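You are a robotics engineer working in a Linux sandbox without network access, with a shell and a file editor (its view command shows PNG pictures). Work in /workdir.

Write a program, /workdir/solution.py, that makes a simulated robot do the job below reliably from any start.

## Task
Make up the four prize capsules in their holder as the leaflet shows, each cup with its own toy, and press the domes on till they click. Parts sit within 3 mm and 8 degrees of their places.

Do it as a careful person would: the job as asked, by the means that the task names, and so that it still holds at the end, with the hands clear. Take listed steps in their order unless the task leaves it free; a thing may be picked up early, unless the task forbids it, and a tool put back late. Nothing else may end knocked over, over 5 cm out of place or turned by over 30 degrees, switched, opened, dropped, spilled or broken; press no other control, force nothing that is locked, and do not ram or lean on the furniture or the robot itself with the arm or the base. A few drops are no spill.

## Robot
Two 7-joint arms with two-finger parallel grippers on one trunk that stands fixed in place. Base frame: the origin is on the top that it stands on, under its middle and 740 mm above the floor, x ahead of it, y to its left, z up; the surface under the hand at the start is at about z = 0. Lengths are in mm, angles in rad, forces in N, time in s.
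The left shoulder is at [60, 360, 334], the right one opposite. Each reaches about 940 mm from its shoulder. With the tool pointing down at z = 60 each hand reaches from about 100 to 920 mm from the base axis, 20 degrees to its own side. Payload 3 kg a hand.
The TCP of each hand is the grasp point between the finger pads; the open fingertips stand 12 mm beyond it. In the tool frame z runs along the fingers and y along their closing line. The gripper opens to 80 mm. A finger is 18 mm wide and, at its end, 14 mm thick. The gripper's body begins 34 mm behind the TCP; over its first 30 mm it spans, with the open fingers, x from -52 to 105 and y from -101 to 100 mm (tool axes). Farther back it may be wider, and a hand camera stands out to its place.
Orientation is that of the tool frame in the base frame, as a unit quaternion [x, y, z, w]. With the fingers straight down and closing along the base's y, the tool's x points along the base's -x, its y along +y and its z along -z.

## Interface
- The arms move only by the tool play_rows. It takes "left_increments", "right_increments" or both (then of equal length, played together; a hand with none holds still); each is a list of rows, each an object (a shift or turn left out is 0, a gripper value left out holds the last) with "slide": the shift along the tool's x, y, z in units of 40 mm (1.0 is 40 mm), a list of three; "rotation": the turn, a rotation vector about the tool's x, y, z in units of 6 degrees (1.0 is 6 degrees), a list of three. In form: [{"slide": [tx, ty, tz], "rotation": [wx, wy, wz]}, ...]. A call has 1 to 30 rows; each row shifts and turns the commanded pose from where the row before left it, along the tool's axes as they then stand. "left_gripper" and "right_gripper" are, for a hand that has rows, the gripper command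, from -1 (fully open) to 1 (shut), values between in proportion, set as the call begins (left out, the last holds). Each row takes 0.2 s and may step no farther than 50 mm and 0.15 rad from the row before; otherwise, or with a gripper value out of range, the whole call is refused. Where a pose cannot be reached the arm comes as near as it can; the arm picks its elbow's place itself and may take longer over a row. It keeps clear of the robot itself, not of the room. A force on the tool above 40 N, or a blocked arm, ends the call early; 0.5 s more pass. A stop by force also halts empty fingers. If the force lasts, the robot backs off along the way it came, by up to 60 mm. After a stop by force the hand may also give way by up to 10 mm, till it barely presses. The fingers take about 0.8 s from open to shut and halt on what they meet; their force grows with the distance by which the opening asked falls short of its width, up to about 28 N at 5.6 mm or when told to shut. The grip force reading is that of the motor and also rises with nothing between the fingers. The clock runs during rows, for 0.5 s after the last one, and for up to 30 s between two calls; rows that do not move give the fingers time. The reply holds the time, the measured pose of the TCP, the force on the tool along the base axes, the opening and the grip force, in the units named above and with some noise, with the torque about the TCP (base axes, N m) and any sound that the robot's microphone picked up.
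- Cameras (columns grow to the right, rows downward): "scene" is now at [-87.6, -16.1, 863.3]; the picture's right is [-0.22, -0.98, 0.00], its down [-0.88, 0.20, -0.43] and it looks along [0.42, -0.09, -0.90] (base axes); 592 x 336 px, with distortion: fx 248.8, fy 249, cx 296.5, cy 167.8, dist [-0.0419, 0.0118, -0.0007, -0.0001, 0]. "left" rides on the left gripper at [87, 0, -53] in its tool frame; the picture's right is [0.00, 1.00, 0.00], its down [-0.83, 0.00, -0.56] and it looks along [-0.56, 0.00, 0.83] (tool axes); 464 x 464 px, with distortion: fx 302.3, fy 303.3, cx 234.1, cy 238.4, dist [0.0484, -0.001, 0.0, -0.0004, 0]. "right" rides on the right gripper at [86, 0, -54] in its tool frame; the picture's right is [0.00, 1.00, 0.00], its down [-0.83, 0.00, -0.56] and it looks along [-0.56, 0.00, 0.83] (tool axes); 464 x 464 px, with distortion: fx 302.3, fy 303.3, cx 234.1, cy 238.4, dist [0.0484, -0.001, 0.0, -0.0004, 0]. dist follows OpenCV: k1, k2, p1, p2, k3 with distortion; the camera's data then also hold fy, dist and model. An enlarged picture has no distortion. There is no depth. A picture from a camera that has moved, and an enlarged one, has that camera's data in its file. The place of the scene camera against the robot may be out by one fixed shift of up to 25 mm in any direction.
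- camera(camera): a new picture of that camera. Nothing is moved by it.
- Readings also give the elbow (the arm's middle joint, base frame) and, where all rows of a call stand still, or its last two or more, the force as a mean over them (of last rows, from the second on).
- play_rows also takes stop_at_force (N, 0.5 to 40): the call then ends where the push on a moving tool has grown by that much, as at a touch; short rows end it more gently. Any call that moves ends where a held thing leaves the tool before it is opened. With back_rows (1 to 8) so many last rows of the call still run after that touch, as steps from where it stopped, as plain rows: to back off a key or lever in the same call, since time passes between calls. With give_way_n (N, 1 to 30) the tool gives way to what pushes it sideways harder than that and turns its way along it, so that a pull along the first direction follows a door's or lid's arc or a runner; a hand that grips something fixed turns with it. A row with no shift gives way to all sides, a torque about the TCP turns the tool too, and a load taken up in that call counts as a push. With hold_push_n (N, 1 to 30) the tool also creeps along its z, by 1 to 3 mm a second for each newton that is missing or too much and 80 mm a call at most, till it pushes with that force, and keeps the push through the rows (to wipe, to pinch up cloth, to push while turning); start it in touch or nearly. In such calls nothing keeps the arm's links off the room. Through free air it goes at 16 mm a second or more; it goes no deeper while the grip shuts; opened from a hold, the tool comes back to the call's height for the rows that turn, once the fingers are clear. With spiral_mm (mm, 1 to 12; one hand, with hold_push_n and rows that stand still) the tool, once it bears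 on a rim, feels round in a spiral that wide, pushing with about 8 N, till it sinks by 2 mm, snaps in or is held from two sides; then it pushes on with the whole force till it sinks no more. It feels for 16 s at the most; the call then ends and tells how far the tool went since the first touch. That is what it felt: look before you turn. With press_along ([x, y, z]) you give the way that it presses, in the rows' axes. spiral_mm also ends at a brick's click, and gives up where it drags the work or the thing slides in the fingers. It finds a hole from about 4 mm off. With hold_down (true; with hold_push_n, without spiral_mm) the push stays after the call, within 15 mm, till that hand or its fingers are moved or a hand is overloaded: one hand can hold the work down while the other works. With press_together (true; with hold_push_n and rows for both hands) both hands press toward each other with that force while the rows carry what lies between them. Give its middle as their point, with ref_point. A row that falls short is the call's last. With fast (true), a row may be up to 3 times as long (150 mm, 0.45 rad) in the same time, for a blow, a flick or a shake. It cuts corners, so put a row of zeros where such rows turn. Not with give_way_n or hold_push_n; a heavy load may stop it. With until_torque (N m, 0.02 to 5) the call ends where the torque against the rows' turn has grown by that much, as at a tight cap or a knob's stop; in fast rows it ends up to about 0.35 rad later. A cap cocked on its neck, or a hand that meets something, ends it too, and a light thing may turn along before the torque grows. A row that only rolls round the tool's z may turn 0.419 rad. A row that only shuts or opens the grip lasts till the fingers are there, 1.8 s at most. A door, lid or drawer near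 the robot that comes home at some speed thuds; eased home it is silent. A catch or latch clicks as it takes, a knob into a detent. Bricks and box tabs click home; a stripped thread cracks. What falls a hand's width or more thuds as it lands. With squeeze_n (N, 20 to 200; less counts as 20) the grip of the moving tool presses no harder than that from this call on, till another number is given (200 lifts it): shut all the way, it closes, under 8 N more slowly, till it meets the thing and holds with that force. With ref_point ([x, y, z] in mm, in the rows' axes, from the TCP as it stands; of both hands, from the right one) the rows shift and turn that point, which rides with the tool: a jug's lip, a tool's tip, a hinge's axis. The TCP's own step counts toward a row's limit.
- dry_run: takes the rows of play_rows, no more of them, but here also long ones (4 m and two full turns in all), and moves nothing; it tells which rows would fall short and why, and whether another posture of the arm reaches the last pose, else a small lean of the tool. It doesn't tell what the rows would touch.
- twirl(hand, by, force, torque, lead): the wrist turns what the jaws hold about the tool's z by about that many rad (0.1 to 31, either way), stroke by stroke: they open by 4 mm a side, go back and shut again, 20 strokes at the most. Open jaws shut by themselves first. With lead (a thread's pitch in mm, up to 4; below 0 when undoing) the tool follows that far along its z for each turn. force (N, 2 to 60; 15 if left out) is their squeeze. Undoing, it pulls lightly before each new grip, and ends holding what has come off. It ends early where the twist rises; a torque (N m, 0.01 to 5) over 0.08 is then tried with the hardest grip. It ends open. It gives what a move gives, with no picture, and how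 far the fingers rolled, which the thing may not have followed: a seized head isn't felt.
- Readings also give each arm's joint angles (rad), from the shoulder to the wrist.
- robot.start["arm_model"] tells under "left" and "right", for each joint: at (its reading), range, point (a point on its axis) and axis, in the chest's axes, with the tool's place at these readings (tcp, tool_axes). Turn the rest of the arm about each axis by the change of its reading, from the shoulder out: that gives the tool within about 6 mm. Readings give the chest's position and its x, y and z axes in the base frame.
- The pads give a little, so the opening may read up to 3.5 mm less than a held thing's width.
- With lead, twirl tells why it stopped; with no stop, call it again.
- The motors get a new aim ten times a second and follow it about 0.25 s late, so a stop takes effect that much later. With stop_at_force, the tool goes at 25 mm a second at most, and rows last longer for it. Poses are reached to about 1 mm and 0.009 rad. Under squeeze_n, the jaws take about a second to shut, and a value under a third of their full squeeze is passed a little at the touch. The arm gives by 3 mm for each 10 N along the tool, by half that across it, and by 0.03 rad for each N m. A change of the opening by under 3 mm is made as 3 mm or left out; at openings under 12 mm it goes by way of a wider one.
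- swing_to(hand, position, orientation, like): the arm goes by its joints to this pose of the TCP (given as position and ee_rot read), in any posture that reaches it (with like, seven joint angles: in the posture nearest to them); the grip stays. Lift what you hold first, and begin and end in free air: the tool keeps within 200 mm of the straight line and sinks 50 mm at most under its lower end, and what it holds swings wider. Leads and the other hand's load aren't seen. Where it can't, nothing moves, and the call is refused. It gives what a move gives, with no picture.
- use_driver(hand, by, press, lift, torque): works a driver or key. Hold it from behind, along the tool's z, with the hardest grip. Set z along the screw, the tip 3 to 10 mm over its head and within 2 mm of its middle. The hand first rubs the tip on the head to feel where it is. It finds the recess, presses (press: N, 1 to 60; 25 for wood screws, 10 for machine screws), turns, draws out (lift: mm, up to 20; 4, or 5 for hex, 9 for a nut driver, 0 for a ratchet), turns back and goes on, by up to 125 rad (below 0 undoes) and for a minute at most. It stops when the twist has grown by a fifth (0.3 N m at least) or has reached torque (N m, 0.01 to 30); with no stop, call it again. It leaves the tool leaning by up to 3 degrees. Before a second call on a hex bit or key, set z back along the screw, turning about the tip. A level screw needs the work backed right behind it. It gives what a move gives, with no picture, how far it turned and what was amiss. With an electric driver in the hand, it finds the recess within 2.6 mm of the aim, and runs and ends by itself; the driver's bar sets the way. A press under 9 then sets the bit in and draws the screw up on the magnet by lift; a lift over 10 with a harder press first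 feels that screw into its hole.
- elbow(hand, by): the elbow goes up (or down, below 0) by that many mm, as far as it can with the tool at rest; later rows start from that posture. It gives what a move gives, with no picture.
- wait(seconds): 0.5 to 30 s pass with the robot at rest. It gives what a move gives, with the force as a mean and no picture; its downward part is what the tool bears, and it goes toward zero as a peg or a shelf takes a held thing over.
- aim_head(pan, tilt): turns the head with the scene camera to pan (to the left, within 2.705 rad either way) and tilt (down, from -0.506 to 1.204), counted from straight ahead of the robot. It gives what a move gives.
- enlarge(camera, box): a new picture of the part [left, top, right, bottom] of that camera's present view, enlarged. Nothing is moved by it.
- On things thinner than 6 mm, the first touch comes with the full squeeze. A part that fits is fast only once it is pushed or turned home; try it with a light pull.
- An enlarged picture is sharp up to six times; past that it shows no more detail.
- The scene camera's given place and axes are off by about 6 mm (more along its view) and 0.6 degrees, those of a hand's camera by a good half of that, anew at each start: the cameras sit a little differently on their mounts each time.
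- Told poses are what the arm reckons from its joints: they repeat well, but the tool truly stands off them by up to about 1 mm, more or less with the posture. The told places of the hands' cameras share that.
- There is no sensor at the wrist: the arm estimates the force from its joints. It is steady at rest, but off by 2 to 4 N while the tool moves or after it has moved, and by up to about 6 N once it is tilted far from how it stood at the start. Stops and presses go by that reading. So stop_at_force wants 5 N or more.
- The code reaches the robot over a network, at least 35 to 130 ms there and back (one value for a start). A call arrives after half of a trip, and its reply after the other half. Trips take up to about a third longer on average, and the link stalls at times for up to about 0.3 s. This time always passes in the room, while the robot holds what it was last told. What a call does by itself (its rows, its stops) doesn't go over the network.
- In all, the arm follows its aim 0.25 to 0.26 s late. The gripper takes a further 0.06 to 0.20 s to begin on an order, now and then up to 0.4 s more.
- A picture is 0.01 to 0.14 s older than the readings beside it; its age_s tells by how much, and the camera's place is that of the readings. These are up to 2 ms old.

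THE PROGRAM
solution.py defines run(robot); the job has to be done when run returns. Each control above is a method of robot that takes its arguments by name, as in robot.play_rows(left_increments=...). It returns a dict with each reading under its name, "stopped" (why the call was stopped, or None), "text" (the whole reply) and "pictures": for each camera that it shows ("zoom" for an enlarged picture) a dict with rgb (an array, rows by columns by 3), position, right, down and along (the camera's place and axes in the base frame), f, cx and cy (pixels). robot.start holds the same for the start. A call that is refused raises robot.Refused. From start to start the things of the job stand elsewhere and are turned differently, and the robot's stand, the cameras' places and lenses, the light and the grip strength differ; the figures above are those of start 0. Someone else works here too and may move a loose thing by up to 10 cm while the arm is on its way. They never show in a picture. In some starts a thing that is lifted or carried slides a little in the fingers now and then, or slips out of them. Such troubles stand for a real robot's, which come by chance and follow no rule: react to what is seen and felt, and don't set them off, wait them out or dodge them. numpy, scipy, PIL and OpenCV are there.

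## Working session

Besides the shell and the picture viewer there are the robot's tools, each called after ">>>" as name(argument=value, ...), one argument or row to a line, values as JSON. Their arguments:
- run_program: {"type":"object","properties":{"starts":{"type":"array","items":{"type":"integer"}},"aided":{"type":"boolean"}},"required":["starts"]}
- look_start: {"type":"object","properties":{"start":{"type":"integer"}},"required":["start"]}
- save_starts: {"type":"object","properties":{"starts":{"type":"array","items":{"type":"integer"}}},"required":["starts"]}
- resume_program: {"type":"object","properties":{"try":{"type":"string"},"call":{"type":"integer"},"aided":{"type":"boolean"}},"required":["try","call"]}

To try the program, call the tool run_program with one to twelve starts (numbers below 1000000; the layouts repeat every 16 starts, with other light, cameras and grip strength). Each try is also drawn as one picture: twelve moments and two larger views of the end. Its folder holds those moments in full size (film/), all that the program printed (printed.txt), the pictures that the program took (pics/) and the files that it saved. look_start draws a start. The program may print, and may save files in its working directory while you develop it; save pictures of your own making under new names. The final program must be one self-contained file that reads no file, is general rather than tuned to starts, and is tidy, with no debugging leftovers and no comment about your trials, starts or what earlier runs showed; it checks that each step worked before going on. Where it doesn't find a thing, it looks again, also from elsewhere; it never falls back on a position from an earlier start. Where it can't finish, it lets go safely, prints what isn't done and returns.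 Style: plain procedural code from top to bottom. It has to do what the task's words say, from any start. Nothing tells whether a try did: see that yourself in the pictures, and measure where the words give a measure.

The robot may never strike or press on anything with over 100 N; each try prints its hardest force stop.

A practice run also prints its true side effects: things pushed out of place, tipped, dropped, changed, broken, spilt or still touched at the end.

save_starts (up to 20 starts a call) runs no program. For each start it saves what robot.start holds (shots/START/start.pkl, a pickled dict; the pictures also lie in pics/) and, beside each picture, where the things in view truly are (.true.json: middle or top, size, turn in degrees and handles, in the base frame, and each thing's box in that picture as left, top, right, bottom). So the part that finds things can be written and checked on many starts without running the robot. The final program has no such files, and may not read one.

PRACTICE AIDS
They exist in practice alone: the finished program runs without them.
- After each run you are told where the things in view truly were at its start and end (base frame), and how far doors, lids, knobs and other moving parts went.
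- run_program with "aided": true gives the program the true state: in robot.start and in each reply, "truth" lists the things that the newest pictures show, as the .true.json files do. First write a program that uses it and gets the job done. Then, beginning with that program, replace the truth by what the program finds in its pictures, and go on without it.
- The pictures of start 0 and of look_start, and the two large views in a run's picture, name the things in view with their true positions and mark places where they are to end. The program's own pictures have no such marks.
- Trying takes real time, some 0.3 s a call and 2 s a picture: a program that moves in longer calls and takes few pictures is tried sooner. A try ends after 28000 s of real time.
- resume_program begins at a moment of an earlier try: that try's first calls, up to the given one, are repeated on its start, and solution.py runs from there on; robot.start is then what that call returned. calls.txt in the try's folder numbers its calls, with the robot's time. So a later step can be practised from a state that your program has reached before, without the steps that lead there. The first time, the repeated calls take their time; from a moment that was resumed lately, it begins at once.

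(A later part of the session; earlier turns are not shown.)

View /workdir/tmp.png

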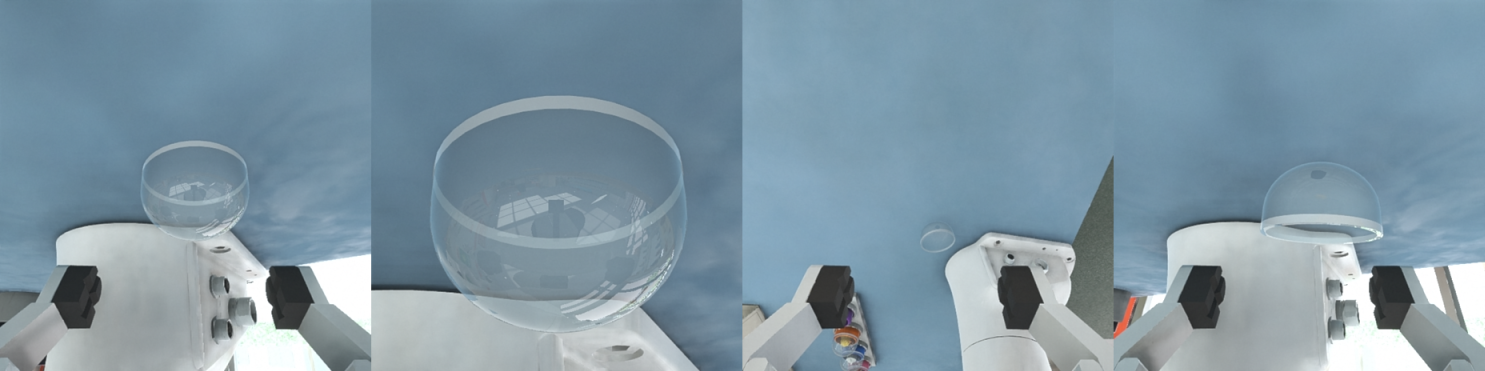

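```bash
cd /workdir && wc -l src/* && cat src/10_head.py src/20_kin.py src/30_move.py
```

```text
   95 src/10_head.py
  214 src/20_kin.py
  177 src/30_move.py
  123 src/40_see.py
  128 src/50_find.py
  182 src/55_measure.py
  134 src/60_survey.py
  419 src/70_handle.py
   95 src/80_job.py
   66 src/dev_trace.py
 1633 total
"""Make up four prize capsules in their holder as the leaflet shows.

The head camera finds the parts and reads the leaflet. Each hand's camera is calibrated on the
holder and then measures every part before the grip, in the grip and in its place.
Lengths are in mm and angles in rad, in the base frame unless a name says otherwise.
"""
from collections import namedtuple
from itertools import permutations

import cv2
import numpy as np
from scipy import ndimage
from scipy.optimize import least_squares, linear_sum_assignment
from scipy.spatial.transform import Rotation

HANDS = ("left", "right")
UP = np.array([0.0, 0.0, 1.0])
TURNS = np.radians(np.arange(-180, 180, 15))
LEANS = ((0.15, 2), (0.3, 3), (0.42, 4), (0.54, 5), (0.42, 10), (0.42, 16))    # with how far the TCP stays short
TIP = 12.0                  # the fingertips stand this far beyond the TCP

TABLE = np.array([112.0, 135.0, 150.0])     # colour of the table's top in white light
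SHEET = (420, 297)                          # width and height of the leaflet
SHEET_LEAN = 0.47                           # how far it leans back
PITCH = 80.0                                # from seat to seat
FLOOR = 12.0                                # height of a seat's floor
RIM = 38.0                                  # height of a seated cup's rim
OFF, ASKEW = 1.3, np.radians(4)             # how far off and askew a part may be left

# Pale round bands: radius, height over the thing's foot, half width, half height, and the sides
# (-1 inner, 1 outer) that show as edges.
BANDS = {"seat": (29.75, 21.3, 1.75, 0.0, (-1, 1)),
         "cup": (21.7, 26.0, 0.5, 0.0, (-1,)),
         "dome": (26.35, 1.5, 0.05, 1.45, (-1, 1))}

CUPS = ("pink cup", "blue cup", "orange cup", "purple cup")
TOYS = ("doll", "cat", "chick", "frog")
HUES = {"pink cup": (338, 15), "blue cup": (220, 16), "orange cup": (21, 13), "purple cup": (268, 22),
        "doll": (2, 13), "chick": (48, 14), "frog": (118, 38)}      # middle and spread in degrees

# Each kind of part: its radius and height, the level of its foot in the holder, the TCP's height over
# its foot in the grip, the fingers' opening there, and by how much that may differ.
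Size = namedtuple("Size", "radius height level grip width play")
SIZES = {"cup": Size(26, 26, FLOOR, 24.0, 49.0, 4.5), "dome": Size(26.5, 32, 34.0, 13.5, 48.5, 4.5),
         "doll": Size(13, 31, 16.0, 34.5, 20.0, 4.5), "cat": Size(12, 35, 16.0, 35.0, 21.5, 4.5),
         "chick": Size(13, 32, 16.0, 35.0, 18.0, 4.5), "frog": Size(13, 31, 16.0, 31.3, 23.0, 4.5),
         "lying": Size(17, 26, 0.0, 20.0, 27.0, 10.0)}

# A toy's eyes: half their distance, their height, and how far they lie before its axis.
EYES = {"doll": (3.76, 21.5, 12.2), "cat": (4.69, 25.4, 10.3), "chick": (4.21, 26.7, 8.2), "frog": (5.94, 29.7, 7.8)}

# A toy's rough shape: its radius at the foot, at each further fifth of its height, and at the top.
PROFILES = {"doll": (8.5, 12.8, 13.3, 12.6, 10.9, 5.5), "cat": (10, 12.3, 12.4, 11, 10.5, 3),
            "chick": (9, 12.9, 13.2, 10.5, 10.3, 4), "frog": (11.7, 13, 13, 12.8, 9.5, 8.5)}
LYING = {"doll": 1.83, "cat": 1.6, "chick": 1.87, "frog": 1.62}     # how far it has tipped when it lies

# The opening at which fingers just over the cup's rim centre a toy without squeezing it.
NUDGE_GAPS = {"doll": 22.0, "cat": 23.5, "chick": 20.0, "frog": 22.5}

now = {}                    # the robot, its newest readings and its arm models
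world = {}                  # what has been found: holder, leaflet, parts, camera corrections


class Stuck(Exception):
    """A step can't be done."""


def wrap(angle):
    return (angle + np.pi) % (2 * np.pi) - np.pi


def heading(angle):
    return np.array([np.cos(angle), np.sin(angle)])


def bearing(vector):
    return np.arctan2(vector[1], vector[0])


def at(xy, z):
    return np.array([xy[0], xy[1], z], float)


def apart(a, b):
    """Distance of two points as seen from above."""
    return float(np.hypot(a[0] - b[0], a[1] - b[1]))


def kind_of(name):
    return name.split()[-1]


def other(hand):
    return HANDS[1 - HANDS.index(hand)]


# ---------------------------------------------------------------- the arms' geometry

def pointing_down(yaw, lean=0.0):
    """Tool orientation with the fingers down, or leaning forward, and the hand's camera looking along `yaw`."""
    return Rotation.from_euler("z", yaw) * Rotation.from_euler("y", np.pi - lean)


def read_arm_models(start):
    chest, axes = np.array(start["chest position"]), np.array(start["chest axes"])
    for hand in HANDS:
        model = start["arm_model"][hand]
        now[hand] = {"at": np.array(model["at"]), "range": np.array(model["range"]),
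                     "point": chest + np.array(model["point"]) @ axes,
                     "axis": np.array(model["axis"]) @ axes,
                     "tcp": chest + np.array(model["tcp"]) @ axes,
                     "tool": (np.array(model["tool_axes"]) @ axes).T, "load": 0.0}


def shoulder(hand):
    return now[hand]["point"][1]


def joints(hand):
    return np.array(now[hand + "_joint angles"])


def position(hand):
    return np.array(now[hand + "_position"])


def orientation(hand):
    return Rotation.from_quat(now[hand + "_ee_rot"])


def yaw_of(hand):
    return bearing(-orientation(hand).as_matrix()[:, 0])


def forward(hand, postures):
    """For each posture: its joints' points and axes, the TCP and the tool's axes."""
    arm, postures = now[hand], np.atleast_2d(postures)
    turn, shift = np.tile(np.eye(3), (len(postures), 1, 1)), np.zeros((len(postures), 3))
    points, axes = [], []
    for point, axis, angles in zip(arm["point"], arm["axis"], (postures - arm["at"]).T):
        points.append(turn @ point + shift)
        axes.append(turn @ axis)
        turn = turn @ Rotation.from_rotvec(angles[:, None] * axis).as_matrix()
        shift = points[-1] - turn @ point
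    return np.stack(points, 1), np.stack(axes, 1), turn @ arm["tcp"] + shift, turn @ arm["tool"]


def reach_down(hand, seeds, target, slant=(0, 0), upright=300.0, rounds=30):
    """Bend each seed, its forearm roll kept, till the tool points down at `target`.

    `slant` is the level part of the fingers' direction; `upright` weighs it against the TCP's place.
    """
    postures, free = np.array(seeds, float), [0, 1, 2, 3, 5]
    for _ in range(rounds):
        points, axes, tcp, tool = forward(hand, postures)
        error = np.hstack([target - tcp, upright * (slant - tool[:, :2, 2])])
        slope = np.concatenate([np.cross(axes, tcp[:, None] - points),
                                upright * np.cross(axes, tool[:, None, :, 2])[..., :2]], 2)[:, free]
        normal = slope @ slope.transpose(0, 2, 1) + 100 * np.eye(5)
        step = np.linalg.solve(normal, slope @ error[..., None])[..., 0]
        postures[:, free] += step / np.maximum(1, np.abs(step).max(1) / 0.3)[:, None]
    return postures, (np.linalg.norm(error, axis=1) < 1.5) & (tool[:, 2, 2] < 0)


def rolled_to(hand, postures, yaws):
    """The postures with the last joint set so that the hand has these yaws."""
    postures = np.array(postures, float)
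    _, axes, _, tool = forward(hand, postures)
    behind = -(heading(yaws).T[..., None] * tool[:, :2]).sum(1)
    turn = bearing(behind.T) * np.sign((axes[:, 6] * tool[:, :, 2]).sum(1))
    middle = now[hand]["range"][6].mean()
    postures[:, 6] = middle + wrap(postures[:, 6] + turn - middle)
    return postures


def joint_margin(hand, postures):
    limits = now[hand]["range"]
    return np.minimum(postures - limits[:, 0], limits[:, 1] - postures)


def plain_posture(hand, direction):
    """Elbow up and wrist straight, with the arm turned to `direction`."""
    return np.array([direction * np.sign(now[hand]["axis"][0][2]), 0.2, 0, 2.3, 0, 0.64, 0])


def parked_posture(hand, facing):
    """The hand high at its own side, and the shoulder leaning away from `facing`, narrow side on."""
    aside = 0.45 * np.sign(shoulder(hand)[1])
    sense = np.sign(now[hand]["axis"][0][2])
    turn = wrap(aside - facing)
    return np.array([sense * facing, -0.25, sense * turn, 1.85 + 0.25 * np.cos(turn), 0, 1.29, 0])


# ---------------------------------------------------------------- clearance

MAST = np.vstack([[0, 0, -20, 56], np.linspace([0, 0, 20, 35], [0, 0, 80, 35], 4),
                  np.linspace([-5, 0, 110, 30], [-110, 0, 860, 36], 24)])
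PALM = ([[0, y, z, 31] for y in (-74, -37, 0, 37, 74) for z in (-64, -90)]
        + [[-32, 0, -66, 26], [87, 0, -56, 24], [55, 0, -80, 18], [0, 0, -135, 45]])


def hand_balls(tcp, tool, gap, load=0.0):
    """Balls (x, y, z, radius) that cover the hand and a load that hangs so far below the TCP."""
    fingers = [[x, side * (gap / 2 + out), z, radius] for side in (-1, 1)
               for x, out, z, radius in ((-3, 7, 4, 8), (3, 7, 4, 8), (0, 15, -18, 14))]
    balls = np.array(fingers + PALM + [[0, 0, load - 26, 26]] * bool(load), float)
    middles = tcp[:, None] + balls[:, :3] @ tool.transpose(0, 2, 1)
    return np.concatenate([middles, np.broadcast_to(balls[:, 3:], (len(tcp), len(balls), 1))], 2)


def arm_balls(hand, postures):
    """Balls that cover the arm's stand, with room to spare, its upper arm and its forearm, for each posture."""
    points, axes, tcp, tool = forward(hand, postures)
    top, elbow, wrist = points[:, 1], points[:, 3], points[:, 5]
    foot, bulge = top * [1, 1, 0], -np.sign(shoulder(hand)[1]) * axes[:, 5]
    back = axes[:, 4] * np.sign(((elbow - wrist) * axes[:, 4]).sum(1))[:, None]
    stand = [(foot + 20 * UP, foot + 100 * UP, 103), (foot + 150 * UP, top, 84),
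             (top - 80 * axes[:, 1], top + 80 * axes[:, 1], 79)]
    upper = [(top, points[:, 2], 60), (elbow - 58 * axes[:, 3], elbow + 58 * axes[:, 3], 55),
             (wrist + 50 * bulge + 180 * back, elbow, 52)]
    lower = [(wrist, wrist + 80 * bulge, 52), (wrist + 95 * bulge + 50 * back, wrist + 75 * bulge + 150 * back, 25),
             (tcp - 245 * tool[:, :, 2], tcp - 160 * tool[:, :, 2], 46)]

    def strung(rods):
        return np.stack([np.column_stack([a + share * (b - a), np.full(len(a), radius)])
                         for a, b, radius in rods for share in np.linspace(0, 1, 5)], 1)

    return strung(stand), strung(upper), strung(lower)


def outer_balls(hand, postures, gap, load=0.0):
    """Balls that cover the forearm and the hand, for each posture."""
    return np.concatenate([arm_balls(hand, postures)[2], hand_balls(*forward(hand, postures)[2:], gap, load)], 1)


def between(balls, others):
    """The least gap between two sets of balls, for each pose."""
    middles = np.linalg.norm(balls[:, :, None, :3] - others[:, None, :, :3], axis=3)
    return (middles - balls[:, :, None, 3] - others[:, None, :, 3]).min((1, 2))


def robot_clearance(hand, postures, idle_posture):
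    """How far the arm stays from the mast, its own stand and the other arm."""
    stand, upper, lower = arm_balls(hand, postures)
    palm = hand_balls(*forward(hand, postures)[2:], 80)
    idle = np.concatenate([*arm_balls(other(hand), idle_posture), MAST[None],
                           hand_balls(*forward(other(hand), idle_posture)[2:], 80)], 1)
    return np.minimum(between(np.concatenate([upper, lower, palm], 1), idle),
                      between(np.concatenate([lower, palm], 1), stand))


def leaflet_clearance(balls):
    if "leaflet" not in world:
        return np.full(len(balls), np.inf)
    foot, across, upward = world["leaflet"]
    offset = balls[..., :3] - foot
    outside = np.maximum.reduce([offset @ np.cross(across, upward), offset[..., 2] - SHEET[1] * upward[2],
                                 np.abs(offset @ across) - SHEET[0] / 2])
    return (outside - balls[..., 3]).min(1)


def post_clearance(balls, posts):
    """How far the balls stay from upright cylinders (x, y, radius, height)."""
    if not len(posts):
        return np.full(len(balls), np.inf)
    posts = np.array(posts, float)
    beside = np.linalg.norm(balls[:, :, None, :2] - posts[:, :2], axis=3) - posts[:, 2]
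    above = balls[:, :, None, 2] - posts[:, 3]
    return (np.hypot(np.maximum(beside, 0), np.maximum(above, 0)) - balls[:, :, None, 3]).min((1, 2))


def ways_to(hand, spot, low, high, yaws, gap, posts, lean=0.0):
    """Ways for a hand to come down on `spot` from TCP height `high` to `low`, best first.

    A hand that leans takes only one yaw.
    """
    direction = bearing(spot - shoulder(hand)[:2])
    seeds = [plain_posture(hand, direction) + [-swivel, 0, swivel, 0, roll, 0, 0]
             for roll in (0, -0.6, 0.6, -1.2, 1.2, -1.7, 1.7, -2.1, 2.1, -2.5, 2.5, -2.7, 2.7)
             for swivel in (0, -0.7, 0.7)]
    slant = np.sin(lean) * heading(yaws[0])
    tops, top_ok = reach_down(hand, seeds, at(spot, high), slant)
    bottoms, bottom_ok = reach_down(hand, tops, at(spot, low), slant)
    margin = np.minimum(joint_margin(hand, tops), joint_margin(hand, bottoms))[:, :6].min(1)
    elbow = np.minimum(forward(hand, tops)[0][:, 3, 2], forward(hand, bottoms)[0][:, 3, 2])
    cost = (np.abs(tops[:, 4]) + 0.3 * np.abs(tops[:, 2]) + 2 * np.abs(tops - bottoms).max(1)
            + 12 * np.maximum(0, 0.2 - margin) + 3 * np.maximum(0, 0.2 - tops[:, 5])
            + 2 * np.maximum(0, 1.1 - tops[:, 3]))
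    usable = np.flatnonzero(top_ok & bottom_ok & (margin > 0.03) & (elbow > 350))
    kept = []
    for index in usable[np.argsort(cost[usable])]:
        if len(kept) < 10 and all(np.abs(tops[index] - tops[k]).max() > 0.2 for k in kept):
            kept.append(index)
    facing = bearing(spot - shoulder(other(hand))[:2])
    idle = parked_posture(other(hand), facing)
    ways = []
    for index in kept:
        top, bottom = (rolled_to(hand, np.tile(q[index], (len(yaws), 1)), yaws) for q in (tops, bottoms))
        roll = np.minimum(joint_margin(hand, top), joint_margin(hand, bottom))[:, 6]
        own = np.minimum(robot_clearance(hand, top, idle), robot_clearance(hand, bottom, idle))
        balls = outer_balls(hand, bottom, gap)
        sheet, things = leaflet_clearance(balls), post_clearance(balls, posts)
        total = (cost[index] + 3 * np.maximum(0, 0.6 - roll) + 0.08 * np.maximum(0, 30 - own)
                 + 0.05 * np.maximum(0, 40 - sheet) + 0.25 * np.maximum(0, 10 - things))
        fits = (roll > 0.15) & (np.abs(top[:, 6] - bottom[:, 6]) < 2) & (own > 2) & (sheet > 5) & (things > 0)
        fits &= ((balls[..., 2] - balls[..., 3] > 4) | (balls[..., 3] < 16)).all(1)     # only fingers near the table
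        ways += [{"hand": hand, "target": at(spot, high), "yaw": yaws[k], "lean": lean, "short": 0, "posture": top[k],
                  "facing": facing, "cost": total[k], "own": own[k]} for k in np.flatnonzero(fits)]
    return sorted(ways, key=lambda way: way["cost"])

# ---------------------------------------------------------------- moving

def take_aim_from_readings(hand):
    now[hand]["aim"] = (position(hand), orientation(hand))


def call(name, **arguments):
    """Use one of the robot's controls and keep its readings."""
    reply = getattr(now["robot"], name)(**arguments)
    now.update({key: value for key, value in reply.items() if key != "pictures"})
    now["clicks"] += "snap" in reply["text"] or "click" in reply["text"]
    if reply["stopped"]:
        trace("STOPPED", name, reply["stopped"])
        for hand in HANDS:
            take_aim_from_readings(hand)
    return reply


def rows_between(start, end, pace):
    """Rows along the straight line between two poses, none longer than `pace`."""
    shift, turn = end[0] - start[0], (start[1].inv() * end[1]).as_rotvec()
    count = int(np.ceil(max(np.linalg.norm(shift) / pace, np.linalg.norm(turn) / 0.14, 1e-6)))
    return [{"slide": ((start[1] * Rotation.from_rotvec(turn * k / count)).inv().apply(shift) / count / 40).tolist(),
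             "rotation": (turn / count / np.radians(6)).tolist()} for k in range(count)]


def move(hand, *targets, turn=None, pace=25.0, **options):
    """Go through the targets in straight lines. Tells whether the hand got to the last."""
    pose, rows = now[hand]["aim"], []
    for target in targets:
        goal = (np.array(target, float), pose[1] if turn is None else turn)
        rows += rows_between(pose, goal, pace)
        pose = goal
    for first in range(0, len(rows), 29):
        reply = call("play_rows", **{hand + "_increments": rows[first:first + 29] + [{}]}, **options)
        if reply["stopped"] or "out of reach" in reply["text"]:
            take_aim_from_readings(hand)
            return False
    now[hand]["aim"] = (0.65 * pose[0] + 0.35 * position(hand), pose[1])
    return True


def sink(hand, depth, **options):
    """Go straight down by so much, or up, whatever bears on the hand. Tells whether it wasn't stopped."""
    place, turn = now[hand]["aim"]
    going = move(hand, place - depth * UP, **options)
    if going:
        now[hand]["aim"] = (place - depth * UP, turn)
    return going


def set_fingers(hand, gap, **options):
    call("play_rows", **{hand + "_increments": [{}] * 7, hand + "_gripper": 1 - gap / 40}, **options)
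    return now[hand + "_finger_gap"]


def clearances(hand, postures):
    """For each posture: the gaps to the robot, to the leaflet and to what stands on the table."""
    balls = outer_balls(hand, postures, 80, now[hand]["load"])
    return np.column_stack([robot_clearance(hand, postures, joints(other(hand))), leaflet_clearance(balls),
                            post_clearance(balls, skyline())])


def swing_margin(hand, start, end, needed):
    """By how much a swing between two postures beats the needed gaps, keeps near its chord and keeps a load upright."""
    postures = np.linspace(start, end, 14)
    _, _, tcp, tool = forward(hand, postures)
    stray = np.linalg.norm(tcp - np.linspace(tcp[0], tcp[-1], 14), axis=1).max()
    sag = tcp[[0, -1], 2].min() - tcp[:, 2].min()
    tilts = np.arccos(np.clip(-tool[:, 2, 2], -1, 1)) * bool(now[hand]["load"])
    upright = max(0.52, tilts[0] + 0.1, tilts[-1] + 0.1) - tilts.max()
    return min((clearances(hand, postures) - needed).min(), 160 - stray, 40 - sag, 100 * upright)


def swing(hand, posture, target=None, turn=None):
    """One swing by the joints to a posture. Tells whether the robot took it."""
    _, _, tcp, tool = forward(hand, posture)
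    target = tcp[0] if target is None else target
    turn = Rotation.from_matrix(tool[0]) if turn is None else turn
    try:
        reply = call("swing_to", hand=hand, position=target.tolist(), orientation=turn.as_quat().tolist(),
                     like=posture.tolist())
    except now["robot"].Refused as refusal:
        trace("refused", refusal)
        return False
    trace("swing", hand, np.round(target), np.round(posture, 2), joints(hand), reply["stopped"])
    if reply["stopped"] or np.linalg.norm(position(hand) - target) > 4:
        take_aim_from_readings(hand)
        return False
    now[hand]["aim"] = (target, turn)
    return True


def halfway_postures(hand, start, end, needed):
    """Clear postures about midway between two others, and how far out of the way each is."""
    ends, seed = forward(hand, [start, end])[2], (start + end) / 2
    outward = at(heading(bearing(ends.mean(0) - shoulder(hand))), 0)
    offsets = np.array([out * outward + rise * UP for rise in (4, 25, 80, 170) for out in (0, 50, -70, 130, -170)])
    postures = reach_down(hand, np.tile(seed, (len(offsets), 1)), ends.mean(0) + offsets,
                          upright=40 if now[hand]["load"] else 2, rounds=8)[0]
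    postures = np.clip(postures, *(now[hand]["range"] + [0.03, -0.03]).T)
    clear = (clearances(hand, postures) - needed).min(1) > 0
    return postures[clear], np.linalg.norm(offsets[clear] * [0.5, 0.5, 1], axis=1)


def route(hand, start, end, needed, splits=3):
    """The postures to swing through, as few and as low as leave the way clear; None if there are none."""
    if swing_margin(hand, start, end, needed) > 0:
        return [end]
    if not splits:
        return None
    middles, detours = halfway_postures(hand, start, end, needed)
    scores = [min(swing_margin(hand, start, middle, needed), swing_margin(hand, middle, end, needed), 0)
              - 0.15 * detour for middle, detour in zip(middles, detours)]
    for index in np.argsort(scores)[::-1][:2]:
        first = route(hand, start, middles[index], needed, splits - 1)
        second = first and route(hand, middles[index], end, needed, splits - 1)
        if second:
            return first + second
    return None


def open_postures(hand, ends):
    """Plain postures ahead of the shoulder, from which most others can be reached."""
    side, top = np.sign(shoulder(hand)[1]), shoulder(hand)
    directions = [side * np.clip(side * bearing(tcp - top), -0.8, 0.5) for tcp in forward(hand, ends)[2]]
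    return [reach_down(hand, [plain_posture(hand, direction)], at(top[:2] + reach * heading(direction), height))[0][0]
            for reach, height in ((370, 170), (440, 380)) for direction in directions + [0.4 * side]]


def find_route(hand, start, end):
    """A route between two postures, direct or else by way of a plain posture; None if there is none."""
    needed = np.minimum(clearances(hand, [start, end]).min(0) - [3, 3, 4], [12, 30, 15])
    stops = route(hand, start, end, needed)
    for hub in [] if stops else open_postures(hand, [start, end]):
        first = route(hand, start, hub, needed)
        second = first and route(hand, hub, end, needed)
        if second:
            return first + second
    return stops


def in_stages(hand, start, end):
    """The postures along a swing at which to pause: with a load, the forearm may roll only a little in each."""
    return np.linspace(start, end, 2 + int(abs(end[4] - start[4]) / 0.45) * bool(now[hand]["load"]))[1:]


def travel(hand, posture, target=None, turn=None):
    """Swing along a clear route to a posture. Tells whether the hand got there."""
    stops = find_route(hand, joints(hand), posture)
    if not stops:
        trace("route None")
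        return False
    stops = [stage for start, end in zip([joints(hand)] + stops, stops) for stage in in_stages(hand, start, end)]
    trace("route", len(stops))
    return all(swing(hand, via) for via in stops[:-1]) and swing(hand, posture, target, turn)


def park(hand, facing):
    posture = parked_posture(hand, facing)
    return np.abs(joints(hand) - posture).max() < 0.25 or travel(hand, posture)


def take_way(way):
    """Get the other arm out of the way, and bring the hand to the way's target in its posture."""
    hand = way["hand"]
    idle = joints(other(hand))
    in_the_way = position(other(hand))[2] < 300 or robot_clearance(hand, way["posture"], idle)[0] < min(60, way["own"])
    return ((not in_the_way or park(other(hand), way["facing"]))
            and travel(hand, way["posture"], way["target"], pointing_down(way["yaw"], way["lean"])))


def take_nearest(ways):
    """Take one of these ways that is good and near the arm's posture. Gives it, or None."""
    ways = sorted(ways, key=lambda way: way["cost"] + 0.3 * np.abs(way["posture"] - joints(way["hand"])).max())
    return next((way for way in ways[:21:3] if take_way(way)), None)
```

```bash
cd /workdir && cat src/70_handle.py
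```

```text
# ---------------------------------------------------------------- getting hold of a part
# A part is a dict: its name, its size, its seat's number, the place of its foot, for a toy the way it
# faces, the yaws at which a grip has failed, and the spots to which no arm has found a way.

def seat_foot(part):
    return at(seats_of(world["holder"])[part["seat"]], part["size"].level)


def hover_height(part):
    """The TCP's height from which a hand looks at the part and comes down on it."""
    return part["foot"][2] + part["size"].grip + 46


def grip_point(part, yaw, lean, short):
    """Where the TCP is in the grip. A leaning hand keeps its fingertips off the table."""
    return part["foot"] + at(-short * heading(yaw), max(part["size"].grip, 13.5 + 8 * lean))


def carry_plans(part, tried):
    """Plans, best first: a way to the part, not near a yaw in `tried`, and the ways on to its seat.

    A toy's two yaws differ by the turn that it needs, and best show its face to the camera.
    """
    size, foot, seat, front = part["size"], part["foot"], seat_foot(part), world["holder"][2]
    onward = front if part["face"] is None else part["face"] + np.pi
    plans = []
    for hand in HANDS:
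        picks = ways_to(hand, foot[:2], foot[2] + size.grip, hover_height(part), onward + TURNS, size.width + 20,
                        posts_around(foot))
        drops = ways_to(hand, seat[:2], seat[2] + size.grip, max(*world["tops"], 36) + size.grip + 10, front + TURNS,
                        size.width + 10, posts_around(seat))
        for pick in picks:
            aside = abs(wrap(pick["yaw"] - onward))
            fitting = [drop for drop in drops if part["face"] is None
                       or abs(wrap(pick["yaw"] - onward - drop["yaw"] + front)) < 0.01]
            if fitting and all(abs(wrap(pick["yaw"] - yaw)) > 1.5 for yaw in tried):
                changes = np.abs([drop["posture"] - pick["posture"] for drop in fitting])
                costs = (np.array([drop["cost"] + 0.3 * abs(wrap(drop["yaw"] - front)) for drop in fitting])
                         + 0.25 * changes.max(1) + 0.4 * changes[:, 4])
                cost = (pick["cost"] + costs.min() + 0.25 * np.abs(pick["posture"] - joints(hand)).max()
                        + 0.5 * (position(other(hand))[2] < 300)
                        + (part["face"] is not None) * (0.8 * min(aside, 1) + 2.5 * (aside > 0.9))
                        + 3 * sum(abs(wrap(pick["yaw"] - yaw)) < 0.5 for yaw in part["failed"]))
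                plans.append((cost, pick, [fitting[index] for index in costs.argsort()]))
    return [plan[1:] for plan in sorted(plans, key=lambda plan: plan[0])]


def ways_in_stance(part, yaws, lean, short):
    """Both hands' ways to the part at these yaws, leaning so much and with the TCP so far short of its axis."""
    point, gap, posts = grip_point(part, yaws[0], lean, short), part["size"].width + 20, posts_around(part["foot"])
    return [dict(way, short=short) for hand in HANDS
            for way in ways_to(hand, point[:2], point[2], hover_height(part), np.array(yaws), gap, posts, lean)]


def any_ways(part):
    """Ways to the part with any yaw, or with the hand leaning away from the nearest pillar or seat; best first."""
    tall = pillars() + [(*seat, 32) for seat in seats_of(world["holder"])]
    facing = bearing(min(tall, key=lambda post: apart(post, part["foot"]) - post[2])[:2] - part["foot"][:2])
    stances = [(TURNS, 0, 0)] + [([facing + aside], lean, short) for aside in (0, -0.35, 0.35)
                                 for lean, short in LEANS if short < part["size"].radius]
    return sorted((way for stance in stances for way in ways_in_stance(part, *stance)),
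                  key=lambda way: way["cost"] + 3 * way["lean"] + 0.15 * way["short"])


def measure(hand, part, reach, level=False):
    """Look closely within `reach` of the part's place. Tells whether it was measured there.

    With `level`, a cup's or dome's height is measured too.
    """
    kind, foot = kind_of(part["name"]), part["foot"]
    if kind in TOYS:
        found = find_face(look(hand, foot + EYES[kind][1] * UP, 36 + 2 * reach), kind, foot, reach)
        if found:
            part["foot"], part["face"] = found
        trace_part("face", part, found is not None)
        return found is not None
    view = look(hand, foot + BANDS[kind][1] * UP, 62 + 2 * reach)
    found, _, share = measure_band(view, kind, foot, reach, free=(2 * level, 0))
    clear = share > (0.5 if level else 0.3)
    if clear:
        part["foot"] = found
    trace_part("band", part, share)
    return clear


def sight(hand, part):
    """From above, find the part on the table anew. Tells whether it is about there."""
    name, view = part["name"], look(hand)
    if name == "dome":
        spot, _, score = measure_band(view, name, at(part["foot"], 0), 35)
    else:
        score, _, spot = next(found for found in find_parts([view], part["foot"], (150, 150)) if found[1] == name)
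    trace("sight", name, score, spot[:2] - part["foot"][:2])
    forget(part["foot"])
    if score < 0.5:
        return False
    if name in TOYS:
        spot = fit_toy(name, [toy_outline(view, spot)], spot)[1]
    if apart(spot, part["foot"]) > 10:
        part["face"] = None
    if part["face"] is None:
        part["foot"] = at(spot, 0)
    note_parts([(1, name, part["foot"][:2])])
    return True


def come_over(part):
    """Bring a hand over the part, ready to grip it. Gives the plan, or None if the part has to be found anew."""
    tried = []
    for _ in range(8):
        plans = carry_plans(part, tried if part["face"] is None else [])
        pick, drops = next((plan for plan in plans[:24:3] if take_way(plan[0])), (None, None))
        if not pick:
            if not (part["name"] in TOYS and stand_up(part)):
                bring_out(part)
            return None
        hand, planned = pick["hand"], part["face"]
        if part["foot"][2] < 6 and not sight(hand, part):
            return None
        if apart(part["foot"], pick["target"]) > 25:
            tried = []
            continue
        measured = measure(hand, part, 9)
        if part["name"] not in TOYS:
            if not measured:
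                forget(part["foot"])
            return (pick, drops) if measured else None
        if planned is not None and part["face"] is not None and abs(wrap(part["face"] - planned)) < 0.2:
            return dict(pick, yaw=pick["yaw"] + wrap(part["face"] - planned)), drops
        tried.append(pick["yaw"])
    return None


def holds(hand, part):
    return abs(now[hand + "_finger_gap"] - part["size"].width) < part["size"].play


def in_hand(hand, part):
    """The part's foot in the tool's frame, and how its face is turned against the hand."""
    turn = None if part["face"] is None else wrap(part["face"] - yaw_of(hand))
    return orientation(hand).inv().apply(part["foot"] - position(hand)), turn


def follow(hand, part, hold):
    """Set the part's place from the hand that holds it."""
    part["foot"] = position(hand) + orientation(hand).apply(hold[0])
    part["face"] = None if hold[1] is None else wrap(yaw_of(hand) + hold[1])


def rise(hand, height):
    for _ in range(3):
        if move(hand, at(now[hand]["aim"][0], height), pace=12):
            return


def let_go(hand, part):
    """Open the fingers, at first only a little, so that they don't kick the part, and lift them clear."""
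    set_fingers(hand, now[hand + "_finger_gap"] + (1.6 if part["name"] in TOYS else 2.5))
    set_fingers(hand, part["size"].width + part["size"].play + 8)
    now[hand]["load"] = 0.0
    rise(hand, hover_height(part))


def take_up(part, way):
    """Grip the part and lift it. Gives its hold in the hand, or None."""
    hand, stance = way["hand"], (way["yaw"], way["lean"], way["short"])
    level, top, point = part["foot"][2], hover_height(part), grip_point(part, *stance)
    set_fingers(hand, part["size"].width + 20)
    if move(hand, at(point, top), turn=pointing_down(way["yaw"], way["lean"])):
        move(hand, point, pace=12, stop_at_force=10)
    there = np.linalg.norm(position(hand) - point) < 3
    if there and not way["lean"] and part["size"] != SIZES["lying"]:
        there = measure(hand, part, 5, level=True) or part["name"] in TOYS
    if there and apart(grip_point(part, *stance), position(hand)) < 3:
        set_fingers(hand, 0, squeeze_n=20)
        trace("gripped", now[hand + "_finger_gap"], position(hand) - point)
        if holds(hand, part):
            forget(part["foot"])
            offset, turn = in_hand(hand, part)
            now[hand]["load"] = point[2] - level
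            rise(hand, top)
            return offset * [1, 0, 1], turn
    trace("NOTE grip failed", part["name"], there, now[hand + "_finger_gap"], position(hand) - point)
    part["foot"][2] = level
    part["failed"].append(way["yaw"])
    let_go(hand, part)
    return None


# ---------------------------------------------------------------- awkward parts

def free_spots(hand, part):
    """Spots on the table for the held part where a hand has room on all its sides, the nearest first."""
    spots, posts = level_grid((300, 0), (180, 500), 20, 0.0).reshape(-1, 3), posts_around(part["foot"])
    tool = np.tile(orientation(hand).as_matrix(), (len(spots), 1, 1))
    held = hand_balls(spots + position(hand) - part["foot"], tool, 70)
    near, far = (np.column_stack([spots + height * UP, np.full(len(spots), radius)])[:, None]
                 for height, radius in ((10, 48), (80, 120)))
    room = np.minimum.reduce([post_clearance(held, posts + pillars()) - 10, post_clearance(near, posts),
                              post_clearance(far, pillars()), leaflet_clearance(far)])
    return sorted(spots[room > 0], key=lambda spot: apart(spot, part["foot"]))


def put_aside(hand, part, hold):
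    """Set the held part on a free spot of the table."""
    follow(hand, part, hold)
    above, dip = position(hand) - part["foot"], 60 * abs(orientation(hand).as_matrix()[2, 0])
    rise(hand, max(position(hand)[2], max(*world["tops"], 36) + above[2] + dip + 15))
    for spot in free_spots(hand, part)[:12:3]:
        if holds(hand, part) and move(hand, at(spot + above, position(hand)[2])):
            move(hand, spot + above + 8 * UP, pace=12, stop_at_force=10)
            move(hand, spot + above, pace=5, stop_at_force=8)
            note_parts([(1, part["name"], spot[:2])])
            break
    part["foot"][2] = 0
    let_go(hand, part)


def bring_out(part):
    """Move a part that an upright hand can't take, or can't see from its front, to a free spot."""
    way, planned = next((way for way in any_ways(part)[:30:3] if take_way(way)), None), part["foot"]
    if not way:
        trace("NOTE no way", part["foot"])
        part["shunned"].append(planned)
        return
    trace("BRING OUT", part["name"], way["hand"], way["lean"], way["short"], way["own"], part["foot"])
    if part["size"] != SIZES["lying"]:
        if not sight(way["hand"], part) or apart(part["foot"], planned) > 12:
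            return
        measure(way["hand"], part, 9)
    hold = take_up(part, way)
    if hold:
        put_aside(way["hand"], part, hold)


def toy_pose(part):
    """Look at a toy on the table from three sides. Gives its x, y, tilt and its head's bearing, or None."""
    name, ways, outlines = part["name"], viewing_ways(part["foot"], 30, 110), []
    while len(outlines) < 3 and (way := take_nearest(ways)):
        if not outlines and not sight(way["hand"], part):
            return None
        outlines.append(toy_outline(look(way["hand"], at(part["foot"], 14), 110), part["foot"]))
        ways = [later for later in ways if abs(wrap(later["yaw"] - way["yaw"])) > 1.2]
    if len(outlines) < 2:
        return None
    starts = [(0, 0)] + [(tilt, toward) for tilt in (LYING[name], 2.7) for toward in TURNS[::6]]
    fits = [fit_toy(name, outlines, part["foot"], *start) for start in starts]
    trace_part("POSE", part, [(round(cost, 2), np.round(np.degrees(pose[2:]))) for cost, pose in sorted(fits, key=lambda fit: fit[0])[:5:2] + fits[:1]])
    return min(fits, key=lambda fit: fit[0])[1]


def stand_up(part):
    """If a toy has toppled, take it with a leaning hand and set it down leaning the other way. Tells whether it had."""
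    pose = toy_pose(part) if part["foot"][2] < 6 else None
    if pose is None or abs(pose[2]) < 0.5:
        return False
    lying = dict(part, size=SIZES["lying"], foot=at(pose, 0), face=None)
    ways = [way for lean in (0.48, 0.25, 0) for way in ways_in_stance(lying, [pose[3] + np.pi], lean, 4)]
    way = take_nearest([dict(way, cost=way["cost"] - 30 * way["lean"]) for way in ways])
    if not way:
        bring_out(lying)
        return True
    hand, hold = way["hand"], take_up(lying, way)
    if hold:
        follow(hand, lying, hold)
        way = take_nearest([way for spot in free_spots(hand, lying)[:60:10] for yaw in TURNS[::3, None]
                            for way in ways_to(hand, spot[:2], 26, 100, yaw, 50, posts_around(spot), -1.05)])
        trace("STAND UP", way and (way["target"], way["yaw"], way["cost"], way["posture"]), now[hand + "_finger_gap"])
        if not way:
            put_aside(hand, lying, hold)
            return True
        move(hand, at(way["target"], 26), pace=8, stop_at_force=8)
        note_parts([(1, part["name"], way["target"][:2])])
        lying["foot"] = at(way["target"], 30)
        let_go(hand, lying)
    return True


# ---------------------------------------------------------------- putting a part in its place

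def carry(hand, part, drops):
    """Bring the held part over its seat. Tells whether it got there in the hand."""
    return any(holds(hand, part) and take_way(drop) for drop in drops[:15:3]) and holds(hand, part)


def place_for(hand, part):
    """Where the hand's camera shows that the part's foot belongs: a cup in its seat's ring, a dome on
    its cup, and a toy midway between the middles of both."""
    kind, goal = kind_of(part["name"]), seat_foot(part)
    view, shifts = look(hand, at(goal, 25), 80), []
    for band in {"cup": ["seat"], "dome": ["cup"]}.get(kind, ["seat", "cup"]):
        foot = at(goal, FLOOR if band == "cup" else 0)
        found, _, share = measure_band(view, band, foot, 4, free=(3 * (kind == "dome"), 0))
        trace("under", band, found - foot, share)
        if share > 0.25:
            shifts.append(found - foot)
    return goal + np.mean(shifts, 0) if shifts else goal


def measure_held(hand, part, hold):
    """The part's hold as the hand's camera shows it now."""
    kind = kind_of(part["name"])
    follow(hand, part, hold)
    before = dict(part)  # dev
    if kind in TOYS:
        measure(hand, part, 5)
        trace("held", orientation(hand).inv().apply(part["foot"] - before["foot"]), before["face"] and np.degrees(wrap(part["face"] - before["face"])))
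    else:
        view = look(hand, part["foot"] + BANDS[kind][1] * UP, 70)
        squash = 0.73 if kind == "cup" else max(0, 51 - now[hand + "_finger_gap"]) / 2
        found, lean, share = measure_band(view, kind, part["foot"], 4, free=(3, 0.1), squash=squash)
        trace("held (3, 0.1)", squash, orientation(hand).inv().apply(found - part["foot"]), lean * 57, share)
        slid = share > 0.75 and np.linalg.norm(found - part["foot"]) > 1.8
        if slid or (kind == "dome" and share > 0.45):
            part["foot"] = found
    trace_part("over", part, 0)
    return in_hand(hand, part)


def line_up(hand, hold, goal, yaw, within):
    """Bring the held part's foot to `goal`. The arm follows no tiny step, so it comes at it anew in short hops."""
    target = goal - pointing_down(yaw).apply(hold[0])
    move(hand, target, turn=pointing_down(yaw), pace=8, stop_at_force=10)
    for hop in range(14):
        miss = apart(goal, position(hand) + orientation(hand).apply(hold[0]))
        trace("line up", miss, position(hand)[2] - target[2])
        if miss < within * (1 + hop / 14) or now["stopped"]:
            break
        move(hand, target + at(2 * heading(2.4 * hop), 4), target, pace=5)
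    return not now["stopped"]


def set_down(hand, part, hold):
    """From over its seat, put the held part in its place and let go.

    A dome is let go just over the cup's rim: pushed on in the grip, it would jolt the cup and shift the toy.
    """
    kind, yaw = kind_of(part["name"]), yaw_of(hand)
    if kind == "dome":
        line_up(hand, hold, at(seat_foot(part), RIM + 16), yaw, 5)
    goal = place_for(hand, part)
    hold = measure_held(hand, part, hold)
    if hold[1] is not None:
        yaw = world["holder"][2] + np.pi - hold[1]
    ready = 25.0 if kind == "cup" else RIM + 4
    if line_up(hand, hold, at(goal, ready), yaw, 0.35 if kind == "dome" else 0.6):
        depths = {"cup": ready - goal[2] - 0.3, "dome": ready - goal[2] - 5.3}
        sink(hand, depths.get(kind, now[hand]["aim"][0][2] - TIP - RIM - 1.5), pace=5, stop_at_force=8)
    follow(hand, part, hold)
    trace("down", part["foot"] - goal, now["stopped"], now[hand + "_finger_gap"])
    part["foot"][2] = part["size"].level
    world["tops"][part["seat"]] = part["size"].level + part["size"].height
    let_go(hand, part)


def dome_on_seat(hand, part):
    """Measure a dome on its cup. Gives how far it leans, or None if it isn't there."""
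    foot = at(part["foot"], part["size"].level + 1.5)
    found, lean, share = measure_band(look(hand, foot, 76), "dome", foot, 7, free=(3, 0.1))
    trace("dome on seat", found - seat_foot(part), lean * 57, share)
    if share < 0.3:
        return None
    part["foot"] = found
    return np.linalg.norm(lean)


def press_home(hand, part):
    """Press a dome that lies level on its cup with shut fingers, harder each time. Tells whether it went home."""
    move(hand, part["foot"] + 53 * UP, pace=12)
    lean = dome_on_seat(hand, part)
    if lean is None or lean > 0.03 or part["foot"][2] > RIM - 1.4:
        trace("NOTE cocked")
        return False
    loose, clicks = part["foot"], now["clicks"]
    set_fingers(hand, 0)
    going = move(hand, loose + (part["size"].height + TIP + 3) * UP, pace=5, stop_at_force=10)
    unloaded = now[hand + "_wrist_force"][2]
    for _ in range(10):
        if not going or now["clicks"] > clicks or now[hand + "_wrist_force"][2] - unloaded > 31:
            break
        going = sink(hand, 1.5)
        trace("press", position(hand) - loose, np.subtract(now[hand + "_wrist_force"], [0, 0, unloaded]), now["clicks"] - clicks)
    sink(hand, now[hand]["aim"][0][2] - loose[2] - 53, pace=4)
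    set_fingers(hand, 70)
    seen = dome_on_seat(hand, part) is not None
    rise(hand, hover_height(part))
    trace("capsule", now["clicks"] > clicks, part["foot"] - loose)
    trace_seat(part["seat"])
    return now["clicks"] > clicks or (seen and part["foot"][2] < loose[2] - 0.9)


def askew(part):
    """How far a toy has to turn to face the holder's front."""
    return 0 if part["face"] is None else wrap(world["holder"][2] + np.pi - part["face"])


def set_right(hand, part, middle):
    """Turn a toy by turning its cup, or else push it to `middle` between half-shut fingers."""
    yaw = yaw_of(hand)
    if abs(askew(part)) > ASKEW:
        turn, low, gap = np.clip(askew(part), -0.7, 0.7), FLOOR + SIZES["cup"].grip, SIZES["cup"].width
    else:
        yaw += wrap(2 * (bearing(middle - part["foot"]) + np.pi / 2 - yaw)) / 2
        turn, low, gap = 0, RIM + TIP + 1.3, NUDGE_GAPS[part["name"]]
    trace("SET RIGHT", part["name"], np.degrees(askew(part)), middle - part["foot"], np.degrees(yaw))
    set_fingers(hand, gap + 22)
    if (move(hand, at(middle, position(hand)[2]), turn=pointing_down(yaw))
            and move(hand, at(middle, low + 10), pace=12, stop_at_force=10)
            and move(hand, at(middle, low), pace=5, stop_at_force=8)):
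        set_fingers(hand, gap + 4)
        set_fingers(hand, 0 if turn else gap)
        trace("nudged", now[hand + "_finger_gap"], position(hand) - middle, now[hand + "_grasp_force"])
        if turn and move(hand, now[hand]["aim"][0], turn=pointing_down(yaw + turn)):
            part["face"] = wrap(part["face"] + turn)
        set_fingers(hand, now[hand + "_finger_gap"] + 3)
        set_fingers(hand, gap + 12)
    rise(hand, hover_height(part))
```

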